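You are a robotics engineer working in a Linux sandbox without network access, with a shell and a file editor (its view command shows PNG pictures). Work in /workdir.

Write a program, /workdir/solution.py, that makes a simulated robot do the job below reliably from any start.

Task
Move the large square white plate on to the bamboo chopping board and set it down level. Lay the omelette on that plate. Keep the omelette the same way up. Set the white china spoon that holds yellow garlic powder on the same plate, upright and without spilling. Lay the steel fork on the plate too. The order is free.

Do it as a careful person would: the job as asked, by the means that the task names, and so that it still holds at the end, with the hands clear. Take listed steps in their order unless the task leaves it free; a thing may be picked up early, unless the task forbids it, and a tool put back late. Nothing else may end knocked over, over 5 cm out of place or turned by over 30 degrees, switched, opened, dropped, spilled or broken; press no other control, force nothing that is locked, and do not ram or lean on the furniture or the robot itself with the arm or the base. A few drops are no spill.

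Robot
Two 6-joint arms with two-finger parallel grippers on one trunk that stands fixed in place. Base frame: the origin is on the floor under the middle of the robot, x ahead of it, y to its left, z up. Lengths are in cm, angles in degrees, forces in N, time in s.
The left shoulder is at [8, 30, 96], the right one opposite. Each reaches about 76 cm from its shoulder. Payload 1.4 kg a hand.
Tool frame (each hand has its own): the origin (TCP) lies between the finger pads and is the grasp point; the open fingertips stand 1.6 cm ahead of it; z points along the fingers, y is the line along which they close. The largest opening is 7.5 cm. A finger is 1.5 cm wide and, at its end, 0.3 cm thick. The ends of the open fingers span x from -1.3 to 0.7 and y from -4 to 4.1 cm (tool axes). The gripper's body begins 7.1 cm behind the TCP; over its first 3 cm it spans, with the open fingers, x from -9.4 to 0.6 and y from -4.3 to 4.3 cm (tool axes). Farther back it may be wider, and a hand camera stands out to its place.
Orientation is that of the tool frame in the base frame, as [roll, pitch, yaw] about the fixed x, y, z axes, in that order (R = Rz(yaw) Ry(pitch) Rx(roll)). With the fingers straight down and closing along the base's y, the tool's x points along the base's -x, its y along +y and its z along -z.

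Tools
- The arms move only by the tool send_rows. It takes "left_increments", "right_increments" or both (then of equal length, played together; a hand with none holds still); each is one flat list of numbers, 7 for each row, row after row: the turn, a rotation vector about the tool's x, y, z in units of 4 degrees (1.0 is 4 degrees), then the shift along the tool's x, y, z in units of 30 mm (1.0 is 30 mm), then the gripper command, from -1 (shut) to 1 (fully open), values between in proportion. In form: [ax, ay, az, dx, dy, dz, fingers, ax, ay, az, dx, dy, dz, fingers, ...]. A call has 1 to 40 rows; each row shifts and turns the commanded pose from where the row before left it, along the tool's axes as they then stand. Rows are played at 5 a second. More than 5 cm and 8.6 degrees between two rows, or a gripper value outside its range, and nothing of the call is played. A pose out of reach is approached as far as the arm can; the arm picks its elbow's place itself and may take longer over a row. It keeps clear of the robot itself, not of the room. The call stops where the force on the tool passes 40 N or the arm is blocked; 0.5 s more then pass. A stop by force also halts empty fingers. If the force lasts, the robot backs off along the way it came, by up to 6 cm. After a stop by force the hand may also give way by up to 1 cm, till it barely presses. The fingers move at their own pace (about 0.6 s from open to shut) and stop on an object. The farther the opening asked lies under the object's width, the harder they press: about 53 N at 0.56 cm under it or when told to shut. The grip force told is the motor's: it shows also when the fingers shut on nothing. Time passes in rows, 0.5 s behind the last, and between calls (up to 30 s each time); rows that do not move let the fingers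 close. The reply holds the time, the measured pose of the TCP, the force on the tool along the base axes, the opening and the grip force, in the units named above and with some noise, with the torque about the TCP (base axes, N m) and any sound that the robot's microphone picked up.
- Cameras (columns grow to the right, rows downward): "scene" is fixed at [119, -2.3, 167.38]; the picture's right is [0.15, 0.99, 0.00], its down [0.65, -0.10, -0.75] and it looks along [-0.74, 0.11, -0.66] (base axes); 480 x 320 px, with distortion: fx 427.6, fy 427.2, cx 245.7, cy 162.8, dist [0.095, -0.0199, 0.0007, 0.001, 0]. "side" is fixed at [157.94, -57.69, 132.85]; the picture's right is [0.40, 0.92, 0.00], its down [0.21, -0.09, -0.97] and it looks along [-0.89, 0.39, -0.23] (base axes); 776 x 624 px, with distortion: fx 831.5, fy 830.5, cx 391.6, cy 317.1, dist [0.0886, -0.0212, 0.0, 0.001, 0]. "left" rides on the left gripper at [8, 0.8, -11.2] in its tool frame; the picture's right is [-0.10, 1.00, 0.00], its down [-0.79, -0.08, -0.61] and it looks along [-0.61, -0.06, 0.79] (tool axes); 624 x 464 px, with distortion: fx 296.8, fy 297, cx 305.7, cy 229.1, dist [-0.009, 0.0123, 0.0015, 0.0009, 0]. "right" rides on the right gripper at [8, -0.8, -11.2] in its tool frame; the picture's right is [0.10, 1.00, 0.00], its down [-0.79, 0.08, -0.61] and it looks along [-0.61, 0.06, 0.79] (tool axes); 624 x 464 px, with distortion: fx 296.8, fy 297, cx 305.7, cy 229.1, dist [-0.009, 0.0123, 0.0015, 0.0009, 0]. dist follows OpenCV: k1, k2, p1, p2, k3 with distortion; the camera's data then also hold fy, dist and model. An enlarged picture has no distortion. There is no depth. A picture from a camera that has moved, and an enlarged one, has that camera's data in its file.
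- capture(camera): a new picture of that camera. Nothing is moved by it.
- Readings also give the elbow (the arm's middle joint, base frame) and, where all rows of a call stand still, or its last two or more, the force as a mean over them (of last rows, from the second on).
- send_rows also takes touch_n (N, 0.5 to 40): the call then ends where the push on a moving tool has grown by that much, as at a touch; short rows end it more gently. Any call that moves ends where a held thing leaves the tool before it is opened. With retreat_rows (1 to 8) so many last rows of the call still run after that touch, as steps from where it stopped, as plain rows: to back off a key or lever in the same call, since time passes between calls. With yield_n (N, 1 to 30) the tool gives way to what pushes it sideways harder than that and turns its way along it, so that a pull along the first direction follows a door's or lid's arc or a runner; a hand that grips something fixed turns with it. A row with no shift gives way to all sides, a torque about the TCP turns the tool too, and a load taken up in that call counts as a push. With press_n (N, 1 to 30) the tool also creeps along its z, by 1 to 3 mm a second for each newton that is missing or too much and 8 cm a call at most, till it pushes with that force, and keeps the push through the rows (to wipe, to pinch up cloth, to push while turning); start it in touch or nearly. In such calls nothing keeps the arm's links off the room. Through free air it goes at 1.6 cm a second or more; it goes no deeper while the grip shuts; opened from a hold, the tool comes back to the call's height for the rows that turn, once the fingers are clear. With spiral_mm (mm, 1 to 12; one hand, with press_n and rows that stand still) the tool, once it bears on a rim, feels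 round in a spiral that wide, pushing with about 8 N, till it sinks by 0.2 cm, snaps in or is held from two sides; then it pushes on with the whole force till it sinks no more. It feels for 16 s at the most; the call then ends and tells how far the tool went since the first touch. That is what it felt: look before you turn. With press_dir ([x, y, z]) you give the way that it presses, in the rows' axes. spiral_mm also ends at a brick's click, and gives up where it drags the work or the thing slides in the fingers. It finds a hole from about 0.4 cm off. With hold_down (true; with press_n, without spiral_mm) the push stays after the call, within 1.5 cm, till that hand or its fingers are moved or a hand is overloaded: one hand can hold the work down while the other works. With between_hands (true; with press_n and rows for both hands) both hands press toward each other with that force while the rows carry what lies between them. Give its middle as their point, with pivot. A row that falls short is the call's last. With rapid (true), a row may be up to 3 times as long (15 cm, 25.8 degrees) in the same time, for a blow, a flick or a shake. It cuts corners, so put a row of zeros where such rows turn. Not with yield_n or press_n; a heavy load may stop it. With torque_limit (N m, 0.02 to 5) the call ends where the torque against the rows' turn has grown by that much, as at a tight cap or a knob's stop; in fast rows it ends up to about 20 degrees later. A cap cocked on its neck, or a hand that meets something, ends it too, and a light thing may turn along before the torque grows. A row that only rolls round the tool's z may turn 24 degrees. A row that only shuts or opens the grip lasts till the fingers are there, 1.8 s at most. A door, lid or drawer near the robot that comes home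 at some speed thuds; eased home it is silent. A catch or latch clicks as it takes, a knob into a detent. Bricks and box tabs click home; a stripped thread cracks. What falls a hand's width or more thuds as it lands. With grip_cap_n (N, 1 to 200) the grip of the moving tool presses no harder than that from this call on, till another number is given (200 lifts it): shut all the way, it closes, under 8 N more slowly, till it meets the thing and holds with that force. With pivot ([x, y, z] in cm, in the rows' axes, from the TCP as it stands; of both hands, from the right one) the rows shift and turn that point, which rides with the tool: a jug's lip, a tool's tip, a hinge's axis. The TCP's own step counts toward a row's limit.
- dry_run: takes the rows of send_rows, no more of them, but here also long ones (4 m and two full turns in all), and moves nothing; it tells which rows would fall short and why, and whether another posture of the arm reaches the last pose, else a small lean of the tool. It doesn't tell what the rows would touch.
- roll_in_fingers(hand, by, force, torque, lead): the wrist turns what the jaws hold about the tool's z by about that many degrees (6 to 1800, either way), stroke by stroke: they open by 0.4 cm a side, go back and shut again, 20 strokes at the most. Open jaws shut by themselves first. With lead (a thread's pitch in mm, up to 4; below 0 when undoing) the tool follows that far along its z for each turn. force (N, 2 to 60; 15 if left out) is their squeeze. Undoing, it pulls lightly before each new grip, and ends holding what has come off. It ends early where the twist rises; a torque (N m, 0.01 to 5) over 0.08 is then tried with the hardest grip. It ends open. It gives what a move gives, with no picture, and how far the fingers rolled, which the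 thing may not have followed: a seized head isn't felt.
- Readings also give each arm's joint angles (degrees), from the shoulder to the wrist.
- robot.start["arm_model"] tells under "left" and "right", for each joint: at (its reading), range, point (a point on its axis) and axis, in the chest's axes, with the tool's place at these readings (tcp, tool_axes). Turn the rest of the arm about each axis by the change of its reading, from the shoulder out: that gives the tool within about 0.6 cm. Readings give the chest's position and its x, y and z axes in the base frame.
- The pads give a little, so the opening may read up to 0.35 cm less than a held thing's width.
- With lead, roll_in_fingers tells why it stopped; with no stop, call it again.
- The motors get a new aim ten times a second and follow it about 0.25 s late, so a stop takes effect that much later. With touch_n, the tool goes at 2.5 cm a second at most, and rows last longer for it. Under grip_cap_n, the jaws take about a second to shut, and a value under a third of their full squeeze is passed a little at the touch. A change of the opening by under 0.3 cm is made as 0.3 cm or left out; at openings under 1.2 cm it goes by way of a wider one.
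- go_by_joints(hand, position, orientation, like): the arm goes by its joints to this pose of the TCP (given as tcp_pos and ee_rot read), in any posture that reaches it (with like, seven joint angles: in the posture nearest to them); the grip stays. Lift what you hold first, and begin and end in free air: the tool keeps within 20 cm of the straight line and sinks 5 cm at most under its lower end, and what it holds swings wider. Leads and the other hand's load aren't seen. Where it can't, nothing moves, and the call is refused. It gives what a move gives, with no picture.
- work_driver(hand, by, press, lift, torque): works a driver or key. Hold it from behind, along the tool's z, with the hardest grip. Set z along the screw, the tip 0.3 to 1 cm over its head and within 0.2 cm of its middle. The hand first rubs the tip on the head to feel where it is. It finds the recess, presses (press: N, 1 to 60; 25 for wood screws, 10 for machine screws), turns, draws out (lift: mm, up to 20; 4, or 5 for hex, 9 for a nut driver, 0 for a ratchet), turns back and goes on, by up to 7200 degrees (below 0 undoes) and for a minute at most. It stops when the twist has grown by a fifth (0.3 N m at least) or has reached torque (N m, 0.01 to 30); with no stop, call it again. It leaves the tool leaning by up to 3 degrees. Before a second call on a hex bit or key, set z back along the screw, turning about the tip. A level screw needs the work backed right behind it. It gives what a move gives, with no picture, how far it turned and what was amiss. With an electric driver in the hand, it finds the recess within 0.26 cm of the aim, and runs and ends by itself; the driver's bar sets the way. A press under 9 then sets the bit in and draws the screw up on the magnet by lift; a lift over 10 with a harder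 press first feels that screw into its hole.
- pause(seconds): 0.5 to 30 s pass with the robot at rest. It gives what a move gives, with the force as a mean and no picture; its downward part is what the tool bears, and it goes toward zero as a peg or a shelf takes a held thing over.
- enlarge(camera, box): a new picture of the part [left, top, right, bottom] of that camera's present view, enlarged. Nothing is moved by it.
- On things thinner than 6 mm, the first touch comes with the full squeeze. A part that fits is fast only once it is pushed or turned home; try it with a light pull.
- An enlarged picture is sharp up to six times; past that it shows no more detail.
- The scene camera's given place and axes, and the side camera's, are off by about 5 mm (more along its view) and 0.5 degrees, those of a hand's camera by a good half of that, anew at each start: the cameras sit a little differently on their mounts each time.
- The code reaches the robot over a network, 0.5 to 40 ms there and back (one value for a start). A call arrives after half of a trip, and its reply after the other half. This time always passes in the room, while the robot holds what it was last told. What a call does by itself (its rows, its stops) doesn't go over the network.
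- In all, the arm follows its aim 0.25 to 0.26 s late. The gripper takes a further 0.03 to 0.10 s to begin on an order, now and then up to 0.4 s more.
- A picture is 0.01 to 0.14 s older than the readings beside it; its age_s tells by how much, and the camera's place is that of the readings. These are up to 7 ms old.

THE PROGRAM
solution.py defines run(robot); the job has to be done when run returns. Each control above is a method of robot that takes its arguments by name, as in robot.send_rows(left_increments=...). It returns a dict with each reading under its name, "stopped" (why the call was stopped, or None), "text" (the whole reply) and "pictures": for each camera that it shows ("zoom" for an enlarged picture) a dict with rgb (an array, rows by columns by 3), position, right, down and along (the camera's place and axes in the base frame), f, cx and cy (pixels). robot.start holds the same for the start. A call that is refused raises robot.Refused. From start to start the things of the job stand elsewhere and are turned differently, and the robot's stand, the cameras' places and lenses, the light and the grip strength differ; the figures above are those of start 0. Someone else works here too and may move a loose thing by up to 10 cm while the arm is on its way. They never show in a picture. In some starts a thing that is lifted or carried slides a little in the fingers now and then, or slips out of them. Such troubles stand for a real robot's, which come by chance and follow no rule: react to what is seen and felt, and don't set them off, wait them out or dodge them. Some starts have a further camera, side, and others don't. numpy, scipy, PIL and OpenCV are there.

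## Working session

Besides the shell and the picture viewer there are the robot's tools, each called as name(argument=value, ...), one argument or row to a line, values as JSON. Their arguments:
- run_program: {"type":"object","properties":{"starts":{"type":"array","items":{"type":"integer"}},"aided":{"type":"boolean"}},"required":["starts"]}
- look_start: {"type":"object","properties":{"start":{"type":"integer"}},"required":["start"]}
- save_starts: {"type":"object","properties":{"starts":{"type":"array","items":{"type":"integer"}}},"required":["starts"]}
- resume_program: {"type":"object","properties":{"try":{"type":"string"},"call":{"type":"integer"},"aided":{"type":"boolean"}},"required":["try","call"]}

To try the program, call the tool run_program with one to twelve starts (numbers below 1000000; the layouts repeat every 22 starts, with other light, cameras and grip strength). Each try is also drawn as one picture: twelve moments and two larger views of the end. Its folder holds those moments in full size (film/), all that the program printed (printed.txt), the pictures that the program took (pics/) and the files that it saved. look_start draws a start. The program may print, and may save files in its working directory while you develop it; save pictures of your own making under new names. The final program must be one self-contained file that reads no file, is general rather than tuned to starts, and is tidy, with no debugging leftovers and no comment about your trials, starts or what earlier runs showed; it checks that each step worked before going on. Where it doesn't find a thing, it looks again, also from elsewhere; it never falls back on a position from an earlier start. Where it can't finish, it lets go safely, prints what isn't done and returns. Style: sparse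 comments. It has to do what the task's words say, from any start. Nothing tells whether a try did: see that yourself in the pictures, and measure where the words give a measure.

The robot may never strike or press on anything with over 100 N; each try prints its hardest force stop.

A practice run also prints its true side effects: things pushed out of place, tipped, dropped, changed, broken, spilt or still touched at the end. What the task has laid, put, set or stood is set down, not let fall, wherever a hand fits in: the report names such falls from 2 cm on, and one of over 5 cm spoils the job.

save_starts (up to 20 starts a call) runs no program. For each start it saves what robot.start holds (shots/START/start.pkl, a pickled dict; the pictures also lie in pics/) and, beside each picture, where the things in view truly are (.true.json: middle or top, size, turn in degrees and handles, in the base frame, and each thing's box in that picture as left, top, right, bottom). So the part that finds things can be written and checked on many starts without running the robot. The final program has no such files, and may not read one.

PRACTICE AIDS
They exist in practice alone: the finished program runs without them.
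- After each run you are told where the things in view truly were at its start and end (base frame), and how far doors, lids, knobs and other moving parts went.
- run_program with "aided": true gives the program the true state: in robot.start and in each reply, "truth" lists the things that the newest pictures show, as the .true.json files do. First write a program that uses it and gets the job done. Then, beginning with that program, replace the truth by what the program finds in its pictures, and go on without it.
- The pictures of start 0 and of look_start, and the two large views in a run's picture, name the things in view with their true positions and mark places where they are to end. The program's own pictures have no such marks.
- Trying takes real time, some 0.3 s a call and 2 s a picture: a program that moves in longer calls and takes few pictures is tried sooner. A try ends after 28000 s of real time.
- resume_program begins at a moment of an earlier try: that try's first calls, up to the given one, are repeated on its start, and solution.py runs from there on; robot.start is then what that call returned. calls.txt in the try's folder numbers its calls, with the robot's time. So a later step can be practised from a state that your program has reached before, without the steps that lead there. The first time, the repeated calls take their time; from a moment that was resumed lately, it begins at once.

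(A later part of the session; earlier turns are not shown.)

```bash
cd /workdir && cat src/a_geom.py src/b_shapes.py
```

```text
"""Moves the plate on to the chopping board and lays omelette, garlic spoon and fork on it.

Lengths are in cm and angles in degrees. The board is the measure of everything: the scene
camera finds it, and each arm is calibrated on it with its own camera.
"""
import contextlib
import itertools
from collections import namedtuple

import cv2
import numpy as np
from scipy import ndimage
from scipy.optimize import least_squares
from scipy.spatial.transform import Rotation


class Trouble(Exception):
    """A step did not work."""


# ---------------------------------------------------------------- geometry

UP = np.array([0.0, 0.0, 1.0])


class Pose(namedtuple("Pose", "p R")):
    """A place and its axes, or a stack of them."""

    def carry(self, points):
        return points @ np.swapaxes(self.R, -1, -2) + (self.p if self.p.ndim == 1 else self.p[:, None])

    def local(self, points):
        return (points - self.p) @ self.R

    def __matmul__(self, other):
        return Pose(self.p + (self.R @ other.p[..., None])[..., 0], self.R @ other.R)

    def inverse(self):
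        back = np.swapaxes(self.R, -1, -2)
        return Pose(-(back @ self.p[..., None])[..., 0], back)

    def shifted(self, by):
        return Pose(self.p + by, self.R)

    def pick(self, index):
        return Pose(self.p[index], self.R[index])

    @property
    def yaw(self):
        return np.degrees(np.arctan2(self.R[..., 1, 0], self.R[..., 0, 0]))

    def turned_like(self, other, period):
        """The same, for a thing that looks alike every period degrees."""
        return Pose(self.p, self.R @ rot("z", period * round((other.yaw - self.yaw) / period)))


def rot(axis, degrees):
    a = np.radians(np.asarray(degrees, float))
    i = "xyz".index(axis)
    j, k = (i + 1) % 3, (i + 2) % 3
    m = np.zeros(a.shape + (3, 3))
    m[..., i, i] = 1
    m[..., j, j] = m[..., k, k] = np.cos(a)
    m[..., k, j], m[..., j, k] = np.sin(a), -np.sin(a)
    return m


def turn(vector):
    return Rotation.from_rotvec(vector, degrees=True).as_matrix()


def turn_of(matrix):
    return Rotation.from_matrix(matrix).as_rotvec(degrees=True)


def flat_pose(x, y, z, yaw):
    return Pose(np.stack(np.broadcast_arrays(x, y, z), -1).astype(float), rot("z", yaw))


def wrap(angle, period=360):
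    return (angle + period / 2) % period - period / 2


def combinations(*values):
    return np.array(list(itertools.product(*values)), float).T


def tool_axes(heading, lean, bank=0.0):
    """Fingers down, leant towards the heading, and banked about it."""
    return rot("z", heading) @ rot("x", bank) @ rot("y", 180 - np.asarray(lean, float))


# ---------------------------------------------------------------- the arms' build

MOUNT = {"left": np.array([6.0, 30.0, 96.0]), "right": np.array([6.0, -30.0, 96.0])}
LINKS = np.array([26.4, 25.22, 7.4])
SHOULDER, ELBOW_SET = 2.0, 13.76
WRIST_TO_TCP = np.array([4.4, 0.0, 16.62])
JOINT_RANGE = np.array([[-140, 140], [-88, 118], [20, 175], [-88, 88], [-88, 88], [-118, 118]])
FULL_OPENING = 7.5
TIP = np.array([0.0, 0.0, 1.6])


def skeleton(hand, q):
    """Shoulder, elbow and the two wrist joints."""
    a = np.radians(np.cumsum([q[1], q[2] - ELBOW_SET, q[3] + ELBOW_SET]))
    steps = np.vstack([[SHOULDER, 0, 0], LINKS[:, None] * np.c_[np.sin(a), 0 * a, np.cos(a)]])
    return MOUNT[hand] + np.cumsum(steps, 0) @ rot("z", q[0]).T


def forward(hand, q):
    R = rot("z", q[0]) @ rot("y", q[1] + q[2] + q[3]) @ rot("x", q[4]) @ rot("z", q[5])
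    return Pose(skeleton(hand, q)[-1] + R @ WRIST_TO_TCP, R)


def joints(hand, pose):
    w = pose.p - pose.R @ WRIST_TO_TCP - MOUNT[hand]
    swing = np.degrees(np.arctan2(w[..., 1], w[..., 0]))
    m = rot("z", -swing) @ pose.R
    pitch = np.arctan2(m[..., 0, 2], m[..., 2, 2]) % (2 * np.pi)
    upper, fore, wrist = LINKS
    r = np.hypot(w[..., 0], w[..., 1]) - SHOULDER - wrist * np.sin(pitch)
    z = w[..., 2] - wrist * np.cos(pitch)
    bend = np.arccos(np.clip((r * r + z * z - upper ** 2 - fore ** 2) / (2 * upper * fore), -1, 1))
    shoulder = np.degrees(np.arctan2(r, z) - np.arctan2(fore * np.sin(bend), upper + fore * np.cos(bend)))
    elbow = np.degrees(bend) + ELBOW_SET
    side = -np.degrees(np.arcsin(np.clip(m[..., 1, 2], -1, 1)))
    roll = np.degrees(np.arctan2(m[..., 1, 0], m[..., 1, 1]))
    return np.stack([swing, shoulder, elbow, np.degrees(pitch) - shoulder - elbow, side, roll], -1)


def slack(q):
    return np.minimum(q - JOINT_RANGE[:, 0], JOINT_RANGE[:, 1] - q).min(-1)


def finger_points(opening):
    """Points on the two fingers, in the tool frame."""
    sections = [(1.6, -0.6, 0.28), (0.8, -1.3, 0.4), (0, -2.0, 0.52), (-0.8, -2.7, 0.65), (-1.6, -3.4, 0.8),
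                (-3, -4.7, 1.35), (-4.5, -6.2, 2.0), (-6, -9.4, 2.5), (-7.5, -9.4, 2.5)]
    one = np.array([(x, opening / 2 + y, z) for z, back, thick in sections
                    for x in np.linspace(back, 0.65, 4) for y in (0, thick)])
    return [one, one * [1, -1, 1]]


def box_points(x, y, z):
    return combinations(x, y, z).T


PALM = box_points(np.linspace(-9.4, 0.6, 5), np.linspace(-4.3, 4.3, 5), (-7.1, -10.1))
MOTOR = box_points((-7.3, -4.4, -1.5), (-2.9, 0, 2.9), (-10, -15, -20))
CAMERA = box_points((-1.3, 1.3), (-2, 0, 2), (-1.3, 1.3)) @ rot("y", 37.6) + [8.7, 0, -12.2]


def hand_parts(opening):
    return finger_points(opening) + [PALM, MOTOR, CAMERA]


# ---------------------------------------------------------------- the things' shapes
# Each has its origin on what it stands on, and x along its length.

COUNTER = 90.0
BOARD_HALF, BOARD_CORNER, BOARD_HEIGHT, BOARD_BEVEL = np.array([14.9, 10.6]), 1.3, 1.75, 0.25
SCALE_REACH, SCALE_HEIGHT = 13.5, 1.8
PLATE_HALF, PLATE_CORNER, PLATE_HEIGHT, PLATE_FOOT = 12.35, 9.8, 2.6, 7.2
FORK_X = [-9.75, -9.0, -7.5, 0.0, 1.6, 2.8, 4.2, 5.6, 6.5, 8.0, 9.75]
FORK_Z = [0.3, 0.15, 0.2, 0.95, 1.1, 0.95, 0.4, 0.1, 0.25, 0.95, 2.15]
FORK_HALF = [0.45, 0.65, 0.63, 0.38, 0.35, 0.5, 1.1, 1.25, 1.25, 1.15, 1.0]
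SPOON_BOWL, SPOON_POWDER = np.array([2.65, 2.05]), np.array([2.15, 1.62])
HANDLE_X = [-6.3, -5.9, -4.3, -3.2, -2.3]
HANDLE_Z = [2.85, 2.65, 2.15, 1.7, 1.4]
HANDLE_HALF = [0.3, 0.65, 0.65, 0.8, 1.1]
OMELETTE_HALF = np.array([5.8, 2.9])


def board_distance(x, y):
    d = np.stack([np.abs(x), np.abs(y)], -1) - BOARD_HALF + BOARD_CORNER
    return np.linalg.norm(np.maximum(d, 0), axis=-1) + np.minimum(d.max(-1), 0) - BOARD_CORNER


def plate_distance(x, y):
    bulge = PLATE_HALF - PLATE_CORNER
    radius = (PLATE_CORNER ** 2 + bulge ** 2) / (2 * bulge)
    far, near = np.maximum(np.abs(x), np.abs(y)), np.minimum(np.abs(x), np.abs(y))
    return np.hypot(far + radius - PLATE_HALF, near) - radius


def plate_profile(radii, heights, edge):
    """Round as far as the last radius, and from there straight to the edge."""
    def height(x, y):
        rim = np.maximum(np.hypot(x, y) - radii[-1], 0)
        share = rim / (rim + np.maximum(-plate_distance(x, y), 1e-6))
        return np.interp(np.hypot(x, y), radii, heights) + (edge - heights[-1]) * share

    return height


plate_top = plate_profile([6.4, 8.4], [1.0, 1.75], PLATE_HEIGHT)
plate_bottom = plate_profile([PLATE_FOOT, 7.4, 8.7], [0, 0.7, 1.42], 2.25)


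def scale_distance(x, y):
    return np.maximum(np.abs(x), np.abs(y)) - SCALE_REACH


def oval_distance(x, y, half):
    k = np.hypot(x / half[0], y / half[1]) + 1e-6
    return (k - 1) * k / (np.hypot(x / half[0] ** 2, y / half[1] ** 2) + 1e-6 / half[1])


def strip_distance(x, y, stations, half):
    return np.maximum(np.abs(y) - np.interp(x, stations, half), np.maximum(stations[0] - x, x - stations[-1]))


def omelette_distance(x, y):
    a, b = OMELETTE_HALF
    radius = (a * a + b * b) / (2 * b)
    return (np.hypot(x, np.abs(y) + radius - b) - radius + oval_distance(x, y, OMELETTE_HALF)) / 2


def spoon_distance(x, y):
    return np.minimum(oval_distance(x, y, SPOON_BOWL), strip_distance(x, y, HANDLE_X, HANDLE_HALF))


def fork_distance(x, y):
    return strip_distance(x, y, FORK_X, FORK_HALF)


def outline(distance, step):
    """Evenly spaced points round a shape, anticlockwise, and their outward normals."""
    axis = np.arange(-16, 16, 0.05)
    inside = (distance(*np.meshgrid(axis, axis)) < 0).astype(np.uint8)
    line = axis[cv2.findContours(inside, cv2.RETR_EXTERNAL, cv2.CHAIN_APPROX_NONE)[0][0][::-1, 0]]
    way = np.r_[0, np.cumsum(np.linalg.norm(np.diff(line, axis=0), axis=1))]
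    points = line[np.searchsorted(way, np.arange(0, way[-1], step))]
    normals = np.stack([distance(*(points + d).T) - distance(*(points - d).T) for d in np.eye(2) * 0.05], 1)
    normals /= np.linalg.norm(normals, axis=1, keepdims=True)
    return points - normals * distance(*points.T)[:, None], normals


def patch(distance, height, feature, weight, low, high, step, along=np.isfinite):
    """Marks where the distance from the shape lies between low and high."""
    axis = np.arange(-round(18 / step), round(18 / step) + 1) * step
    x, y = combinations(axis, axis)
    keep = (distance(x, y) > low) & (distance(x, y) < high) & along(x)
    return [(a, b, float(height(a, b)), feature, weight / keep.sum()) for a, b in zip(x[keep], y[keep])]


def contour(distance, height, weight, step, along=np.isfinite):
    """Marks along the outline; their feature is the direction across the edge."""
    marks = [(x, y, float(height(x, y)), np.degrees(np.arctan2(n[1], n[0])))
             for (x, y), n in zip(*outline(distance, step)) if along(x)]
    return [mark + (weight / len(marks),) for mark in marks]


def underside(distance, bottom, step):
    axis = np.arange(-round(18 / step), round(18 / step) + 1) * step
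    x, y = combinations(axis, axis)
    x, y = np.vstack([outline(distance, step)[0], np.c_[x, y][distance(x, y) < 0]]).T
    return np.c_[x, y, bottom(x, y)]


def level(z):
    return lambda x, y: np.full(np.shape(x), z)


def spoon_top(x, y):
    return np.interp(x, HANDLE_X, HANDLE_Z)


def spoon_bottom(x, y):
    return np.clip(1.1 + 1.2 * oval_distance(x, y, SPOON_BOWL), 0, spoon_top(x, y) - 0.4)


def fork_top(x, y):
    return np.interp(x, FORK_X, FORK_Z)


def powder_distance(x, y):
    return oval_distance(x, y, SPOON_POWDER)


# A mark is (x, y, z, what is to be seen there, weight); the weights' sizes add up to one.
Shape = namedtuple("Shape", "name distance top feet marks period step stride size sure contrast", defaults=[None] * 6 + [0.05])

SCALE = Shape("scale", scale_distance, level(SCALE_HEIGHT), underside(scale_distance, level(0.0), 6))
BOARD = Shape("board", board_distance, level(BOARD_HEIGHT), underside(board_distance, level(0.0), 6),
              patch(board_distance, level(1.0), "yellow", 0.15, -20, -3, 3.0)
              + patch(board_distance, level(1.0), "yellow", 0.35, -1.7, 0, 1.5)
              + patch(board_distance, level(1.0), "yellow", -0.5, 0.5, 2.2, 1.5),
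              period=180, step=0.6, stride=3, size=18.3, sure=0.65)
PLATE = Shape("plate", plate_distance, plate_top, underside(plate_distance, plate_bottom, 2.3),
              contour(plate_distance, level(PLATE_HEIGHT - 0.15), 1.0, 0.6),
              period=90, step=0.25, stride=3, size=13.9, sure=0.4)
OMELETTE = Shape("omelette", omelette_distance, level(2.3),
                 underside(omelette_distance, lambda x, y: np.maximum(0.6 + 0.6 * omelette_distance(x, y), 0), 1.0),
                 patch(omelette_distance, level(1.2), "yellow", 0.35, -1.0, 0, 0.5)
                 + patch(omelette_distance, level(1.2), "toasted", 0.3, -9, -0.7, 0.8)
                 + patch(omelette_distance, level(1.2), "yellow", -0.35, 0.1, 1.1, 0.5),
                 period=180, step=0.3, stride=4, size=5.8, sure=0.4)
SPOON = Shape("spoon", spoon_distance, spoon_top, underside(spoon_distance, spoon_bottom, 0.8),
              patch(powder_distance, level(1.1), "yellow", 0.25, -9, 0, 0.4)
              + patch(powder_distance, level(1.1), "toasted", -0.1, -9, -0.5, 0.6)
              + patch(powder_distance, level(1.1), "yellow", -0.25, 0.1, 0.7, 0.4)
              + contour(spoon_distance, spoon_top, 0.15, 0.4, lambda x: x > -2.3)
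              + contour(spoon_distance, spoon_top, 0.25, 0.3, lambda x: x <= -2.3),
              period=360, step=0.2, stride=4, size=6.4, sure=0.5)
FORK = Shape("fork", fork_distance, fork_top, underside(fork_distance, lambda x, y: fork_top(x, y) - 0.13, 0.8),
             patch(fork_distance, fork_top, "glinting", 0.15, -9, 0, 0.45, lambda x: x < 6)
             + patch(fork_distance, fork_top, "glinting", 0.18, -9, 0, 0.45, lambda x: x > 6)
             + patch(fork_distance, fork_top, "glinting", -0.07, 0.45, 1.1, 0.6, lambda x: x < 0)
             + patch(fork_distance, fork_top, "glinting", -0.12, 0.4, 1.6, 0.6, lambda x: abs(x) > 10)
             + contour(fork_distance, fork_top, 0.32, 0.5, lambda x: abs(x) < 9.2)
             + contour(fork_distance, fork_top, 0.16, 0.15, lambda x: x < -9.2),
             period=360, step=0.2, stride=2, size=9.8, sure=0.42, contrast=0.2)
SHAPES = {shape.name: shape for shape in (SCALE, BOARD, PLATE, OMELETTE, SPOON, FORK)}
BOARD_OUTLINE, PLATE_OUTLINE = outline(board_distance, 0.6), outline(plate_distance, 0.6)
```

```bash
cd /workdir && cat src/c_vision.py; cat dev/tr.sh dev/sum.sh dev/trace.py dev/inject.py dev/ed.py
```

```text
# ---------------------------------------------------------------- seeing

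DOUBT = 0.07


def yellowness(rgb):
    warm = np.minimum(rgb[..., 0], rgb[..., 1])
    return (warm - rgb[..., 2]) / (warm + rgb[..., 2] + 20)


def sample(image, pixels):
    pixels = np.clip(pixels, -9, 9999).astype(np.float32)
    return cv2.remap(image, pixels, None, cv2.INTER_LINEAR, borderMode=cv2.BORDER_REPLICATE)


def behind_plate(plate, points, eye, margin):
    points, eye = plate.local(points), plate.local(eye)
    x, y, z = np.moveaxis(points, -1, 0)
    share = (PLATE_HEIGHT - z) / (eye[..., 2] - z)
    covered = plate_distance(x + share * (eye[..., 0] - x), y + share * (eye[..., 1] - y)) < margin
    return covered & (z < np.interp(np.hypot(x, y), (PLATE_FOOT, 13), (0.5, PLATE_HEIGHT - 0.6)))


class View:
    """A picture without distortion, its camera's pose, and where nothing hides the counter."""

    def __init__(self, picture):
        self.f, self.centre = picture["f"], np.array([picture["cx"], picture["cy"]])
        axes = np.array([picture["right"], picture["down"], picture["along"]]).T
        self.given = self.pose = Pose(np.array(picture["position"], float), turn(turn_of(axes)))
        self.rgb = picture["rgb"].astype(np.float32)
        self.free = np.zeros(self.rgb.shape[:2], np.float32)
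        self.free[2:-2, 2:-2] = 1
        if picture.get("dist") is not None:
            lens = [np.array([[self.f, 0, self.centre[0]], [0, fy, self.centre[1]], [0, 0, 1]])
                    for fy in (picture.get("fy", self.f), self.f)]
            pixels = cv2.initUndistortRectifyMap(lens[0], np.array(picture["dist"], float), None, lens[1],
                                                 self.free.shape[::-1], cv2.CV_32FC2)[0]
            self.rgb, self.free = sample(self.rgb, pixels), sample(self.free, pixels)
            self.free[[0, -1]] = self.free[:, [0, -1]] = 0
        self.rgb = cv2.GaussianBlur(self.rgb, (0, 0), 0.6)
        self.grey = self.rgb.mean(2)
        self.yellow = yellowness(self.rgb)
        bright = self.grey >= np.median(self.grey)
        self.cast = np.percentile(self.yellow[bright], 20)
        self.plate = None

    def project(self, points, pose=None):
        seen = (pose or self.pose).local(points)
        return self.f * seen[..., :2] / np.maximum(seen[..., 2:], 0.3) + self.centre

    def shadow(self, points, margin):
        """The pixels that a convex body covers."""
        mask = np.zeros(self.free.shape, np.uint8)
        points = points[self.pose.local(points)[:, 2] > 0.5]
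        if len(points) > 2:
            hull = cv2.convexHull(self.project(points).round().astype(np.int32))
            cv2.fillConvexPoly(mask, hull, 1)
            cv2.polylines(mask, [hull], True, 1, 2 * margin + 1)
        return mask > 0

    def hide(self, bodies, margin=4):
        for points in bodies:
            self.free[self.shadow(points, margin)] = 0

    def sees(self, points):
        free = sample(self.free, self.project(points))
        return free if self.plate is None else free * ~behind_plate(self.plate, points, self.pose.p, 0.0)

    def features(self, points, step, contrast):
        """What the picture shows on a grid of points, from -1 to 1, and how much that counts."""
        pixels = self.project(points)
        stretch = [np.linalg.norm(np.gradient(pixels, axis=a), axis=2) for a in (0, 1)]
        trust = self.sees(points) * np.minimum(np.sqrt(stretch[0] * stretch[1]), 2.0) ** 0.5
        rgb = cv2.GaussianBlur(sample(self.rgb, pixels), (0, 0), 0.7)
        trust = cv2.erode(trust.astype(np.float32), np.ones((3, 3)))
        yellow = np.clip((yellowness(rgb) - self.cast - 0.07) / 0.04, -1, 1)
        red = (rgb[..., 0] - rgb[..., 1]) / (rgb[..., 0] + rgb[..., 1] + 20)
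        blur = lambda a, cm: cv2.GaussianBlur(a, (0, 0), cm / step)
        mottle = blur(np.abs(red - blur(red, 0.5)), 0.4)
        shade = np.log(rgb.mean(2) + 20)
        glint = blur(np.abs(shade - blur(shade, 0.25)), 0.12)
        slope_x, slope_y = np.gradient(shade, step)
        slope = slope_x + 1j * slope_y
        return {"yellow": yellow.astype(np.float32),
                "toasted": np.clip(mottle / 0.008 - 1.5, -1, 1),
                "glinting": np.clip(glint / 0.016, 0, 2) * (yellow < 0) - 1,
                "edge": slope ** 2 / (np.abs(slope) ** 2 + contrast ** 2)}, trust


def search(shape, views, ground, low, high, step, yaws, count=1):
    """The poses between two corners that best explain the views, and their scores (at most 1)."""
    places, heights, features, weights = zip(*[(m[:2], round(m[2] / shape.step / 1.5), *m[3:]) for m in shape.marks])
    cells = np.rint(np.array(places) @ rot("z", -yaws)[:, :2, :2] / step).astype(int)
    pad = np.abs(cells).max((0, 1)) + int(1 / step)
    x, y = np.meshgrid(*(np.arange(a - n * step, b + (n + 0.5) * step, step) for a, b, n in zip(low, high, pad)),
                       indexing="ij")
    floor = ground(x, y)
    views = [view for view in views if view.sees(np.stack([x, y, floor + 1], -1)[::6, ::6]).any()] or views[:1]
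    layers = {}
    for height in set(heights):
        z = np.mean([mark[2] for mark, k in zip(shape.marks, heights) if k == height])
        seen = [view.features(np.stack([x, y, floor + z], -1), step, shape.contrast) for view in views]
        total = np.maximum(sum(trust for _, trust in seen), 0.3)
        layers[height] = {key: sum(f[key] * trust for f, trust in seen) / total for key in seen[0][0]}
        edge = layers[height]["edge"]
        layers[height]["edge"] = edge.real.astype(np.float32), edge.imag.astype(np.float32)
    x, y, floor = (a[pad[0]:-pad[0], pad[1]:-pad[1]] for a in (x, y, floor))
    scores = np.zeros((len(yaws), *x.shape), np.float32)
    for yaw, score, corners in zip(yaws, scores, cells + pad):
        for (i, j), height, feature, weight in zip(corners, heights, features, weights):
            window = slice(i, i + x.shape[0]), slice(j, j + x.shape[1])
            if isinstance(feature, str):
                cv2.scaleAdd(layers[height][feature][window], weight, score, score)
            else:
                double = np.radians(2 * (feature + yaw))
                for part, share in zip(layers[height]["edge"], (np.cos(double), np.sin(double))):
                    cv2.scaleAdd(part[window], weight * share, score, score)
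    for _ in range(count):
        k, i, j = np.unravel_index(scores.argmax(), scores.shape)
        yield flat_pose(x[i, j], y[i, j], floor[i, j], yaws[k]), float(scores[k, i, j])
        alike = np.abs(wrap(yaws - yaws[k], shape.period)) < 40
        scores[alike[:, None, None] & (np.hypot(x - x[i, j], y - y[i, j]) < shape.size / 2)] = -1


def at_rest(shape, pose, ground):
    """How the shape comes to lie at that place."""
    pitch, roll = combinations(range(-24, 25, 2), range(-12, 13, 4))
    poses = Pose(np.tile(pose.p, (len(pitch), 1)), rot("z", pose.yaw) @ rot("y", pitch) @ rot("x", roll))
    sink = gaps(poses.carry(shape.feet), ground).min(1)
    best = (sink - 0.005 * np.hypot(pitch, roll)).argmax()
    return poses.pick(best).shifted(-sink[best] * UP)


def plane(pose):
    (a, b, c), (x0, y0, z0) = pose.R[:, 2], pose.p
    return lambda x, y: z0 - (a * (x - x0) + b * (y - y0)) / c


def nearby(shape, views, ground, pose, reach, swing, fineness=1):
    """The best resting pose within that reach and swing, and its score."""
    pose, stride = at_rest(shape, pose, ground), shape.stride / fineness
    best, score = next(search(shape, views, plane(pose), pose.p[:2] - reach, pose.p[:2] + reach, shape.step / fineness,
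                              pose.yaw + stride * np.arange(-int(swing / stride), int(swing / stride) + 1)))
    return Pose(best.p, pose.R @ rot("z", best.yaw - pose.yaw)), score


def refine(shape, views, ground, pose, leeway=4):
    """The best pose close by, and the evidence for it: above nought if what is in view matches."""
    pose, score = nearby(shape, views, ground, pose, leeway * shape.step, leeway * shape.stride / 2, 2.5)
    marks = pose.carry(np.array([mark[:3] for mark in shape.marks]))
    seen = np.max([view.sees(marks[None])[0] for view in views], 0)
    return pose, score - shape.sure * (seen @ np.abs([mark[4] for mark in shape.marks]))


def find(shape, views, grounds, low, high, expected=None):
    """The likeliest pose on any of the grounds, and its evidence; the expected one has the benefit of the doubt."""
    found = []
    for ground in grounds:
        for pose, _ in search(shape, views, ground, low, high, shape.step, np.arange(0, shape.period, shape.stride), 6):
            for _ in range(2):
                if at_rest(shape, pose, ground).R[2, 2] < 0.999:
                    pose, _ = nearby(shape, views, ground, pose, 2.5, 14)
            found.append(refine(shape, views, ground, pose))
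        if expected is not None:
            pose, evidence = refine(shape, views, ground, expected)
            found.append((pose, evidence + DOUBT))
        best = max(found, key=lambda match: match[1])
        if best[1] > 0.22:
            break
    return best


def gaps(points, ground):
    return points[..., 2] - ground(points[..., 0], points[..., 1])


def board_silhouette(board, eye):
    """Points on the board's outline as seen from the eye, and the outline's direction there."""
    points, normals = BOARD_OUTLINE
    eye = board.local(eye)
    facing = ((eye[:2] - points) * normals).sum(1)
    rise = eye[2] - BOARD_HEIGHT / 2
    out, up = np.stack([np.full(len(points), rise), -facing]) / np.hypot(rise, facing)
    z = np.where(facing > 0, BOARD_BEVEL, BOARD_HEIGHT - BOARD_BEVEL) + BOARD_BEVEL * up
    return (np.c_[points - normals * BOARD_BEVEL * (1 - out[:, None]), z],
            np.c_[-normals[:, 1], normals[:, 0], 0 * z])


def jacobian(function, x, step=1e-3):
    base = function(x)
    return np.stack([(function(x + step * e) - base) / step for e in np.eye(len(x))], -1)


class Fit:
    """Parameters with a prior, fitted to the board's outline in one picture after another."""

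    def __init__(self, mean, spread):
        self.mean, self.spread = np.array(mean, float), np.array(spread, float)
        self.x, self.cov, self.terms = self.mean.copy(), np.diag(self.spread ** 2), []

    def solve(self, terms, x, scale=1.0):
        def residuals(x):
            miss = np.concatenate([term(x) for term in terms])
            soft = np.sign(miss) * scale * np.sqrt(np.log1p((miss / scale) ** 2))
            return np.r_[soft / 2.5, (x - self.mean) / self.spread]

        result = least_squares(residuals, x, x_scale=self.spread, max_nfev=12, ftol=1e-4)
        return result.x, np.linalg.inv(result.jac.T @ result.jac)

    def add(self, term):
        self.terms.append(term)
        self.x, self.cov = self.solve(self.terms, self.x)

    def add_outline(self, view, poses):
        """poses(x) gives camera and board. Tells whether the outline was seen."""
        def pixels(x, points):
            camera, board = poses(x)
            return view.project(board.carry(points), camera)

        x = self.x
        for reach in (70, 25, 10, 5, 3):
            camera, board = poses(x)
            points, along = board_silhouette(board, camera.p)
            at = pixels(x, points)
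            normals = (pixels(x, points + 0.05 * along) - at) @ [[0, 1], [-1, 0]]
            normals /= np.linalg.norm(normals, axis=1, keepdims=True) + 1e-9
            offsets = np.arange(-reach - 1, reach + 1.1, 0.5)
            lines = at[:, None] + offsets[:, None] * normals[:, None]
            yellow, free = sample(view.yellow, lines), sample(view.free, lines) > 0.99
            free = free[:, :-4] & free[:, 4:]
            drop = (yellow[:, :-4] - yellow[:, 4:]) * free
            offsets = offsets[2:-2]
            if reach > 20:
                x = self.guess(x, lambda x: (pixels(x, points) * normals).sum(1), drop, offsets, reach)
                continue
            rows, peak = np.arange(len(at)), drop.argmax(1).clip(1, len(offsets) - 2)
            before, top, after = (drop[rows, peak + k] for k in (-1, 0, 1))
            found = (top > 0.035) & (top >= np.maximum(before, after)) & free.all(1)
            if found.sum() < 40:
                return False
            shift = offsets[peak] + 0.25 * (before - after) / np.minimum(before - 2 * top + after, -1e-6)
            edge, normals, points = (at + shift[:, None] * normals)[found], normals[found], points[found]

            def term(x, edge=edge, normals=normals, points=points):
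                return ((pixels(x, points) - edge) * normals).sum(1)

            x, cov = self.solve(self.terms + [term], x, reach / 3)
        if (np.abs(term(x)) < 1.5).sum() < max(40, 0.65 * free.all(1).sum()):
            return False
        self.terms.append(term)
        self.x, self.cov = x, cov
        return True

    def guess(self, x, across, drop, offsets, reach):
        """The likely parameters that put most of the outline on edges."""
        trials = np.random.default_rng(0).multivariate_normal(0 * x, self.cov, 6000) * reach / 60
        trials[0] = 0
        shifts = trials @ jacobian(across, x).T
        near = ndimage.gaussian_filter1d(np.clip(drop, 0, 0.1), reach / 6, axis=1)
        index = np.rint((shifts - offsets[0]) * 2).clip(0, len(offsets) - 1).astype(int)
        near[:, [0, -1]] = 0
        return x + trials[near[np.arange(len(near)), index].sum(1).argmax()]
#!/bin/bash
# tr.sh RUN FROM TO [grep -v pattern]
awk -v a=$2 -v b=$3 '{ if (match($0,/#[0-9]+/)) { n=substr($0,RSTART+1,RLENGTH-1)+0 } if (n>=a && n<=b) print }' /workdir/runs/$1/trace.txt | grep -v "board_is_there\|look_round\|${4:-zzzz}" | sed -E 's/ bias \[[^]]*\]//; s/ +/ /g; s/china garlic //; s/square dinner //' | cut -c1-${W:-135}
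#!/bin/bash
for r in /workdir/runs/$1; do echo "== $(basename $r) $(tail -1 $r/printed.txt)"; grep -h "!!\|^Not done" $r/trace.txt | grep -v "Stopped left\|close_in\|glide\|lower\|settle" | sed -E 's/ +/ /g; s/; the commanded.*//; s/, None//g' | cut -c1-100 | awk '{k=$0; sub(/^#[0-9]+/,"",k)} k!=p{print} {p=k}'; done
import functools
def fmt(v):
    if isinstance(v,Pose):
        return f"({v.p[0]:.2f} {v.p[1]:.2f} {v.p[2]:.2f} y{v.yaw:.0f})" if v.p.ndim==1 else 'poses'
    if isinstance(v,Shape): return v.name
    if isinstance(v,Arm): return v.hand
    if isinstance(v,Plan): return f"plan m={v.merit:.2f} lean={np.degrees(np.arcsin(-v.hold.R[2,0])):.0f} bank={np.degrees(np.arcsin(v.hold.R[2,1])):.0f} hold={fmt(v.hold)} place={fmt(v.place)}"
    if isinstance(v,float): return f"{v:.2f}"
    if isinstance(v,tuple): return ' '.join(fmt(a) for a in v)
    if isinstance(v,(str,int,type(None))): return str(v)
    return '.'
DEV={'views':[],'finds':[]}
def traced(owner,name,extra=None):
    f=owner[name] if isinstance(owner,dict) else getattr(owner,name)
    def g(*a,**k):
        try: r=f(*a,**k)
        except Exception as e:
            print(f"#{DEV['robot'].n} {name} {fmt(a)} !! {type(e).__name__} {e}"); raise
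        print(f"#{DEV['robot'].n} {name} {fmt(a) if not extra else extra(r,*a,**k)}"+('' if extra or r is None else ' -> '+fmt(r)))
        return r
    if isinstance(owner,dict): owner[name]=g
    else: setattr(owner,name,g)
def miss(arm,goal):
    return f"miss {arm.pose.p-goal.p} {turn_of(arm.pose.R@goal.R.T).round(1)} z={arm.pose.p[2]:.2f} bias {arm.bias} F={arm.reply[arm.hand+'_wrist_force']} o={arm.opening}"
def found(r,shape,views,ground,low,high,expected=None):
    T=DEV['robot'].truth; s=''
    ids=[]
    for v in views:
        if not hasattr(v,'id'): v.id=len(DEV['views']); DEV['views'].append(dump_view(v))
        ids.append(v.id)
    t=None
    if T:
        P=truth_poses(list(T.values())); job=DEV['job']
        if 'board' in job.room and 'G' not in DEV and shape.name!='board' and len(job.room)>2:
            G=job.room['board']@P['board'].inverse()
            DEV['G']=G if abs(wrap(G.yaw))<90 else job.room['board']@flat_pose(0,0,0,180)@P['board'].inverse()
        if shape.name in P:
            t=DEV.get('G',flat_pose(0,0,0,0))@P[shape.name]; s=f" off {r[0].p-t.p} {wrap(r[0].yaw-t.yaw,shape.period):.0f}"
    DEV['finds'].append(dict(name=shape.name,ids=ids,low=low,high=high,pose=tuple(r[0]),score=r[1],truth=t and tuple(t),expected=expected and tuple(expected),held=bool(DEV['job'].hold),room={k:tuple(v) for k,v in DEV['job'].room.items()},n=DEV['robot'].n))
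    return f"{shape.name} {len(views)}v {fmt(r[0])} score {r[1]:.2f}{s}"
traced(globals(),'find',found)
for n in ('laying_plan',): traced(globals(),n)
for n in ('move_plate','plate_plan','lay','seek','survey','let_go','look_round','next_thing','close_in','board_is_there','follow_plate'): traced(Job,n)
traced(Arm,'lower',lambda r,a,g:miss(a,g))
traced(Job,'aim',lambda r,j,n,h:fmt(j.room[n]))
traced(Job,'look_at_hold',lambda r,j,v:fmt(j.hold))
traced(Job,'calibrate',lambda r,job,a:f"{a.hand} {a.errors.x} {[round(float(np.median(np.abs(f(a.errors.x)))),2) for f in a.errors.terms]} t={a.reply['time']}")
traced(Job,'travel',lambda r,job,a,g,*x:miss(a,g))
traced(Arm,'glide',lambda r,a,g,*x,**k:miss(a,g))
traced(Arm,'settle',lambda r,a,g,*x,**k:miss(a,g))
traced(Arm,'grip',lambda r,a,*x,**k:f"{x} o={a.opening} f={a.reply[a.hand+'_grasp_force']} z={a.pose.p[2]:.2f}")
_init=Job.__init__
def init(self,robot): DEV['job']=self; _init(self,robot)
Job.__init__=init
_run=globals().get('run') or (lambda robot: Job(robot).work())
def run(robot):
    DEV['robot']=robot=Logged(robot); t=time.time()
    try:
        with open('trace.txt','w',buffering=1) as f, contextlib.redirect_stdout(f): _run(robot)
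    finally:
        L=open('trace.txt').read().split('\n')
        print('\n'.join(l[:110] for l in L if ('!!' in l and 'close_in' not in l) or l.startswith(('Not done','   #')))[-250:])
        robot.save(); pickle.dump({k:DEV[k] for k in ('views','finds')},open('views.pkl','wb')); print('real',round(time.time()-t))
import zlib
TRIES=16
_trace=Arm.trace
def trace(self,poses,**o):
    job=DEV['job']
    if 'rng' not in DEV:
        DEV['rng']=np.random.default_rng(zlib.crc32(DEV['robot'].start['pictures']['scene']['rgb'].tobytes())); DEV['left']=dict(DROPS)
        for k,v in DROPS.items(): DEV['left'][k]=int(v)+(DEV['rng'].random()<v%1)
    name=job.at_work and job.at_work[1]
    import sys as _s
    if job.hold and DEV['left'].get(name,0)>0 and _s._getframe(1).f_code.co_name in('carry','carry_plate') and len(poses)>8:
        DEV['left']=dict(DEV['left']); DEV['left'][name]-=1
        k=int(len(poses)*DEV['rng'].uniform(*WHEN))+1
        _trace(self,poses[:k],rest=0,**o)
        gap=self.gap; self.gap=min(7.5,max(self.opening,GRIPS[name].width if name in GRIPS else 1.5)+1.0); self.play([],4); self.gap=gap
        if name!='plate': self.play([],4)
        else: self.gap=RIM_OPENING
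        t={x:y for x,y in DEV['robot'].truth.items() if name in x}
        print(f"#{DEV['robot'].n} DROP !! {name} {k}/{len(poses)}",[(v['centre'],v.get('yaw'),v.get('tilt')) for v in t.values()][:1])
        self.aim,self.bias=self.reading,np.zeros(6)
        raise Stopped('left the tool')
    return _trace(self,poses,**o)
Arm.trace=trace
def sub(path, old, new, count=1):
    s=open(path).read(); assert s.count(old)>=1, (path, old); open(path,'w').write(s.replace(old,new,count))
def between(path, a, b, new):
    s=open(path).read(); i=s.index(a); j=s.index(b,i) if b else len(s); open(path,'w').write(s[:i]+new+s[j:])
a,b,c,d,e,f=['/workdir/src/'+n+'.py' for n in ('a_geom','b_shapes','c_vision','d_arm','e_room','f_job')]
```

```bash
cd /workdir && dev/sum.sh '017*' | cut -c1-220 | head -120
```

```text
== 017_start67 real 1714
#85 DROP !! omelette 19/32 [([52.1, 6.2, 93.7])]
#120 lay . omelette !! Lost the omelette is not in the fingers
#256 DROP !! fork 20/34 [([51.9, 11.6, 94.5], -47.0, 11)]
#289 DROP !! fork 5/13 [([52.4, 8.7, 94.4], -46.0, 8)]
== 017_start69 real 1940
#86 DROP !! omelette 24/33 [([51.8, 17.0, 93.5])]
#151 lay . fork !! Stopped stopped in row 10 (left hand): the held thing left the tool
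#184 DROP !! fork 12/32 [([47.0, 33.0, 92.1], -134.0, 7)]
#224 lay . fork !! Lost the fork has been moved
== 017_start70 real 1207
#87 DROP !! omelette 20/33 [([52.1, 21.4, 93.6])]
#121 lay . omelette !! Lost the omelette is not in the fingers
#189 DROP !! fork 42/50 [([53.2, 21.2, 94.6], 175.0, 6)]
== 017_start71 real 1059
#84 DROP !! omelette 28/33 [([46.6, 10.0, 93.5])]
#152 DROP !! fork 32/42 [([46.9, 16.2, 94.6], 174.0, 5)]
== 017_start74 real 2119
#86 DROP !! omelette 17/34 [([48.0, 17.3, 93.8])]
#156 DROP !! fork 19/38 [([43.1, 24.5, 92.2], -143.0, 8)]
#226 next_thing . !! Lost the fork is not to be found, or cannot be taken
#318 DROP !! fork 20/24 [([49.4, 13.5, 94.3], 149.0, 5)]
== 017_start80 real 1082
#82 DROP !! omelette 28/35 [([48.3, 9.9, 93.5])]
#148 DROP !! fork 27/35 [([47.7, 16.0, 94.3], -11.0, 9)]
== 017_start85 real 2419
#83 DROP !! omelette 18/33 [([46.5, 16.9, 93.8])]
#117 lay . omelette !! Lost the omelette is not in the fingers
Not done: the omelette is not on the plate; the fork is not on the plate; the garlic spoon is not on
== 017_start90 real 1418
#87 DROP !! omelette 27/33 [([46.1, 10.5, 93.6])]
#153 lay . fork !! Stopped stopped in row 7 (left hand): the held thing left the tool
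#186 DROP !! fork 28/35 [([48.2, 15.5, 94.5], 167.0, 5)]
#205 lay . fork !! Trouble there is no safe way to take the fork
#220 lay . fork !! Lost the fork has been moved
== 017_start94 real 1275
#84 DROP !! omelette 14/33 [([47.1, 23.1, 95.2])]
#151 DROP !! fork 18/43 [([45.6, 31.9, 91.1], 35.0, 3)]
#184 DROP !! fork 16/27 [([47.5, 17.3, 94.4], -15.0, 11)]
== 017_start95 real 1224
#83 DROP !! omelette 15/34 [([46.1, 22.4, 95.1])]
#149 DROP !! fork 18/39 [([44.7, 28.6, 91.7], 168.0, 6)]
#182 DROP !! fork 11/22 [([46.3, 19.6, 94.8], 157.0, 9)]
```

```bash
cd /workdir && W=170 dev/tr.sh 017_start85 55 175 | head -120; ls runs/017_start85
```

```text
#55 glide miss [ 0.11 0.13 -0.14] [0.3 0.3 0.3] z=100.41 F=[2.0, 0.2, -3.1] o=1.72
#55 move_plate .
#57 travel miss [ 0.17 0.06 -0.03] [ 0.3 -0.3 -0.4] z=104.97 F=[0.5, -0.8, -3.0] o=1.72
#58 find plate 1v (48.20 10.80 91.80 y2) score 0.62 off [-0.16 0.1 0.1 ] 1
#60 find spoon 1v (52.08 28.32 90.00 y166) score 0.49 off [-0.05 0.13 0. ] -2
#61 find fork 1v (42.68 38.28 90.03 y180) score 0.38 off [0.23 0. 0.03] -0
#62 find omelette 1v (45.70 32.18 90.00 y22) score 0.57 off [0.12 0.09 0. ] -1
#62 laying_plan . left spoon -> plan m=-0.10 lean=20 bank=0 hold=(0.29 0.00 1.93 y-0) place=(49.61 15.11 93.00 y156)
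#62 laying_plan . left fork -> plan m=-0.10 lean=20 bank=0 hold=(1.29 0.00 1.90 y-0) place=(48.41 11.26 93.66 y156)
#62 laying_plan . left omelette -> plan m=-0.23 lean=20 bank=0 hold=(-0.29 0.00 1.93 y-180) place=(45.43 7.12 93.32 y-24)
#62 next_thing . -> omelette
#63 grip (7.5,) o=7.45 f=0.0 z=105.05
#63 laying_plan . left omelette -> plan m=-0.23 lean=20 bank=0 hold=(-0.29 0.00 1.93 y-180) place=(45.43 7.12 93.32 y-24)
#65 travel miss [-0.29 0.06 0. ] [-0.2 -0.2 0. ] z=97.75 F=[-5.2, 1.5, -2.5] o=7.45
#67 find omelette 2v (45.70 32.18 90.00 y22) score 0.58 off [0.12 0.09 0. ] -1
#67 find spoon 2v (52.08 28.24 90.00 y166) score 0.48 off [-0.05 0.05 0. ] -2
#67 find fork 2v (42.68 38.28 90.03 y180) score 0.25 off [0.23 0. 0.03] -0
#67 close_in . omelette -> plan m=-0.23 lean=20 bank=0 hold=(-0.29 0.00 1.93 y-180) place=(45.43 7.12 93.32 y-24)
#68 grip (7.5,) o=7.45 f=0.0 z=97.77
#68 aim (45.70 32.18 90.00 y22)
#69 glide miss [ 0.18 -0.15 0.11] [-0.1 -0.1 -0.1] z=94.84 F=[-0.7, -0.1, 0.8] o=7.45
#71 find omelette 2v (45.70 32.18 90.00 y22) score 0.59 off [0.12 0.09 0. ] -1
#71 aim (45.70 32.18 90.00 y24)
#72 glide miss [-0.04 -0.14 -0.17] [ 0.1 0.3 -0.4] z=92.45 F=[0.8, -0.4, 1.7] o=7.45
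#73 glide miss [ 0.17 -0.09 0.35] [-0.1 -0.3 -0. ] z=92.27 F=[0.6, -0.3, 2.1] o=7.45
#74 lower miss [ 0. -0.1 -0.09] [-0. -0.1 -0. ] z=91.84 F=[-1.5, -0.7, 1.2] o=7.45
 TRUE #75 omelette [46.5, 32.9, 91.0] yaw None tilt None
#75 grip (3.9, 6) o=3.76 f=1.3 z=91.61
#77 find omelette 2v (45.70 32.06 90.00 y22) score 0.45 off [ 0.12 0.07 -0.1 ] 8
#77 look_at_hold (-0.17 0.13 1.61 y-179)
 TRUE #78 omelette [46.5, 33.0, 93.9] yaw None tilt None
#78 glide miss [-0.03 0.1 -0.43] [0. 0.4 0.3] z=95.40 F=[2.3, 0.4, -0.7] o=3.76
 TRUE #79 omelette [46.5, 33.0, 94.2] yaw None tilt None
#79 settle miss [-0.02 0.1 -0.08] [0. 0.4 0.4] z=95.75 F=[3.1, -0.7, -1.4] o=3.76
 TRUE #80 omelette [46.5, 33.0, 94.0] yaw None tilt None
#80 grip (3.5,) o=3.37 f=1.3 z=95.76
 TRUE #81 omelette [46.3, 19.0, 97.6] yaw None tilt None
 TRUE #82 omelette [46.5, 16.9, 93.8] yaw None tilt None
#83 DROP !! omelette 18/33 [([46.5, 16.9, 93.8], None, None)]
#83 lay . omelette !! Stopped left the tool
#84 grip (3.5,) o=3.57 f=0.0 z=99.49
#85 grip (3.1,) o=3.16 f=0.2 z=99.50
#86 grip (2.7,) o=2.77 f=0.1 z=99.50
#87 grip (6.6000000000000005,) o=6.56 f=0.0 z=99.50
#88 glide miss [ 0.12 -0.2 -0.17] [ 0. -0.2 -0.3] z=101.93 F=[-5.1, 1.6, -2.6] o=6.56
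#89 glide miss [ 0.09 -0.25 -0.62] [ 0.1 0.2 -0.8] z=104.68 F=[-1.6, 1.3, -2.3] o=6.56
#89 let_go .
#91 travel miss [ 0.03 -0.1 0.23] [ 0.2 -0.3 -0.4] z=105.23 F=[1.2, 0.0, 1.4] o=6.56
#92 find plate 1v (48.20 10.80 91.80 y1) score 0.62 off [-0.16 0.1 0.1 ] -0
#94 find spoon 1v (52.08 28.32 90.00 y166) score 0.48 off [-0.05 0.13 0. ] -2
#95 find fork 1v (42.68 38.28 90.03 y180) score 0.40 off [0.23 0. 0.03] -0
#98 find omelette 3v (45.88 16.10 93.10 y18) score 0.49 off [0.24 0.11 0. ] 9
#99 find omelette 1v (45.90 16.12 93.11 y18) score 0.50 off [0.26 0.13 0.01] 9
#99 seek . .
#99 laying_plan . left spoon -> plan m=-2.03 lean=20 bank=0 hold=(0.28 -0.05 1.93 y-10) place=(48.65 10.60 92.80 y156)
#99 laying_plan . left fork -> plan m=-0.81 lean=25 bank=0 hold=(-0.16 0.00 1.89 y-0) place=(49.11 10.39 93.87 y176)
#99 laying_plan . left omelette -> plan m=-0.16 lean=30 bank=0 hold=(-0.44 0.22 2.13 y-180) place=(46.34 6.71 92.98 y-24)
#99 next_thing . -> omelette
#100 grip (7.5,) o=7.46 f=0.1 z=105.18
#100 laying_plan . left omelette -> plan m=-0.16 lean=30 bank=0 hold=(-0.44 0.22 2.13 y-180) place=(46.34 6.71 92.98 y-24)
#102 travel miss [-0.14 -0.02 0.06] [-0.1 0.2 0. ] z=100.95 F=[-4.4, 2.8, -2.4] o=7.46
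#104 find omelette 2v (45.66 15.88 93.11 y21) score 0.51 off [ 0.02 -0.11 0.01] 13
#104 find spoon 2v (52.08 28.16 90.00 y168) score 0.33 off [-0.05 -0.03 0. ] -0
#104 close_in . omelette -> plan m=-0.16 lean=30 bank=0 hold=(-0.44 0.22 2.13 y-180) place=(46.34 6.71 92.98 y-24)
#105 grip (7.5,) o=7.46 f=0.1 z=100.96
#105 aim (45.66 15.88 93.11 y21)
#106 glide miss [ 0.04 -0.05 0.01] [-0.3 -0.4 -0.4] z=98.08 F=[-5.5, 2.7, -1.6] o=7.46
#108 find omelette 2v (45.66 15.88 93.09 y18) score 0.53 off [ 0.02 -0.11 -0.01] 9
#108 aim (45.42 15.76 93.13 y18)
#109 glide miss [ 0.09 -0.09 -0.24] [0.4 0.4 0.3] z=95.74 F=[3.4, -1.9, 1.1] o=7.46
#110 glide miss [ 0. -0.12 -0.19] [ 0. 0.4 -0. ] z=95.09 F=[5.3, -2.4, 2.3] o=7.46
#110 lower miss [ 0. -0.12 -0.19] [ 0. 0.4 -0. ] z=95.09 F=[5.3, -2.4, 2.3] o=7.46
 TRUE #111 omelette [46.6, 16.7, 93.8] yaw None tilt None
#111 grip (3.9, 6) o=3.83 f=1.1 z=95.14
#112 grip (3.5,) o=3.45 f=1.5 z=95.27
#114 find omelette 2v (45.78 15.76 93.13 y18) score 0.42 off [ 0.04 -0.03 0.03] 10
#114 look_at_hold (-0.54 0.09 2.13 y180)
 TRUE #115 omelette [46.2, 16.3, 93.7] yaw None tilt None
#115 glide miss [ 0.07 -0.23 -0.19] [ 0.2 -0. -0.2] z=98.83 F=[2.4, -1.9, -0.1] o=3.43
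#116 grip (3.1,) o=3.13 f=0.1 z=98.82
#117 grip (2.7,) o=2.74 f=0.0 z=98.89
#117 lay . omelette !! Lost the omelette is not in the fingers
#118 grip (2.7,) o=2.74 f=0.1 z=98.88
#119 grip (6.6000000000000005,) o=6.63 f=0.0 z=98.87
#120 glide miss [-0.09 0.02 0.34] [-0.3 -0.3 -0.2] z=101.81 F=[-4.2, 1.3, -2.9] o=6.63
#121 glide miss [-0.02 0.23 -0.03] [-0.2 0.1 -0.2] z=104.45 F=[0.4, 0.7, -2.6] o=6.63
#121 let_go .
#123 travel miss [-0.03 -0.29 0.17] [ 0. -0.4 0.3] z=105.17 F=[2.1, -0.8, 1.1] o=6.63
#124 find plate 1v (48.20 10.80 91.80 y2) score 0.62 off [-0.16 0.1 0.1 ] 1
#126 find spoon 1v (52.08 28.32 90.00 y166) score 0.48 off [-0.05 0.13 0. ] -2
#127 find fork 1v (42.68 38.28 90.03 y180) score 0.40 off [0.23 0. 0.03] -0
#130 find omelette 3v (45.58 15.62 93.08 y15) score 0.49 off [0.24 0.23 0.08] 10
#131 find omelette 1v (45.72 15.64 93.06 y14) score 0.51 off [0.38 0.25 0.06] 10
#131 seek . .
#131 laying_plan . left spoon -> plan m=-2.26 lean=20 bank=0 hold=(0.28 -0.05 1.93 y-10) place=(48.45 10.14 92.80 y156)
#131 laying_plan . left fork -> plan m=-0.98 lean=25 bank=0 hold=(-0.16 0.00 1.89 y-0) place=(48.90 9.93 93.84 y176)
#131 laying_plan . left omelette -> plan m=-0.27 lean=25 bank=0 hold=(-0.46 0.12 2.33 y180) place=(46.34 6.71 92.84 y-24)
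#131 next_thing . -> omelette
#132 grip (7.5,) o=7.5 f=0.0 z=105.14
#132 laying_plan . left omelette -> plan m=-0.27 lean=25 bank=0 hold=(-0.46 0.12 2.33 y180) place=(46.34 6.71 92.84 y-24)
#134 travel miss [-0. 0.25 0.22] [-0.2 -0.1 -0.1] z=101.44 F=[-2.2, 1.8, -2.1] o=7.5
#136 find omelette 2v (45.24 15.28 93.10 y14) score 0.51 off [-0.1 -0.11 0.1 ] 10
#136 find spoon 2v (52.00 28.24 90.00 y166) score 0.40 off [-0.13 0.05 0. ] -2
#136 close_in . omelette -> plan m=-0.27 lean=25 bank=0 hold=(-0.46 0.12 2.33 y180) place=(46.34 6.71 92.84 y-24)
#137 grip (7.5,) o=7.5 f=0.0 z=101.45
#137 aim (45.24 15.28 93.10 y14)
#138 glide miss [-0.01 -0.06 0.06] [ 0.2 0. -0.3] z=98.33 F=[3.1, 0.0, 1.7] o=7.5
#140 find omelette 2v (45.36 15.40 93.07 y14) score 0.52 off [0.02 0.01 0.07] 10
#140 aim (45.12 15.16 93.08 y14)
#141 glide miss [ 0.16 0.27 -0.31] [0.3 0.6 0.1] z=95.83 F=[1.5, -1.8, 0.1] o=7.5
#142 glide miss [ 0.15 0.2 -0.17] [0.1 0.4 0.2] z=95.27 F=[4.4, -1.8, 1.3] o=7.5
#142 lower miss [ 0.15 0.2 -0.17] [0.1 0.4 0.2] z=95.27 F=[4.4, -1.8, 1.3] o=7.5
 TRUE #143 omelette [46.3, 16.2, 93.7] yaw None tilt None
#143 grip (3.9, 6) o=3.93 f=1.2 z=95.27
#145 find omelette 2v (45.60 15.40 93.08 y16) score 0.42 off [0.16 0.11 0.08] 11
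#145 look_at_hold (-0.28 0.23 2.16 y-180)
 TRUE #146 omelette [46.1, 16.1, 93.7] yaw None tilt None
#146 glide miss [-0.11 -0.01 -0.42] [ 0.3 0.7 -0.2] z=98.69 F=[0.6, 0.4, -2.8] o=3.93
#147 settle miss [ 0.04 -0.08 0.03] [-0.1 -0.2 -0.1] z=99.14 F=[-1.4, 0.3, -1.5] o=3.93
#148 grip (3.5,) o=3.62 f=0.1 z=99.15
calls.pkl
calls.txt
film
film.png
pics
printed.txt
solution.py
trace.txt
views.pkl
```

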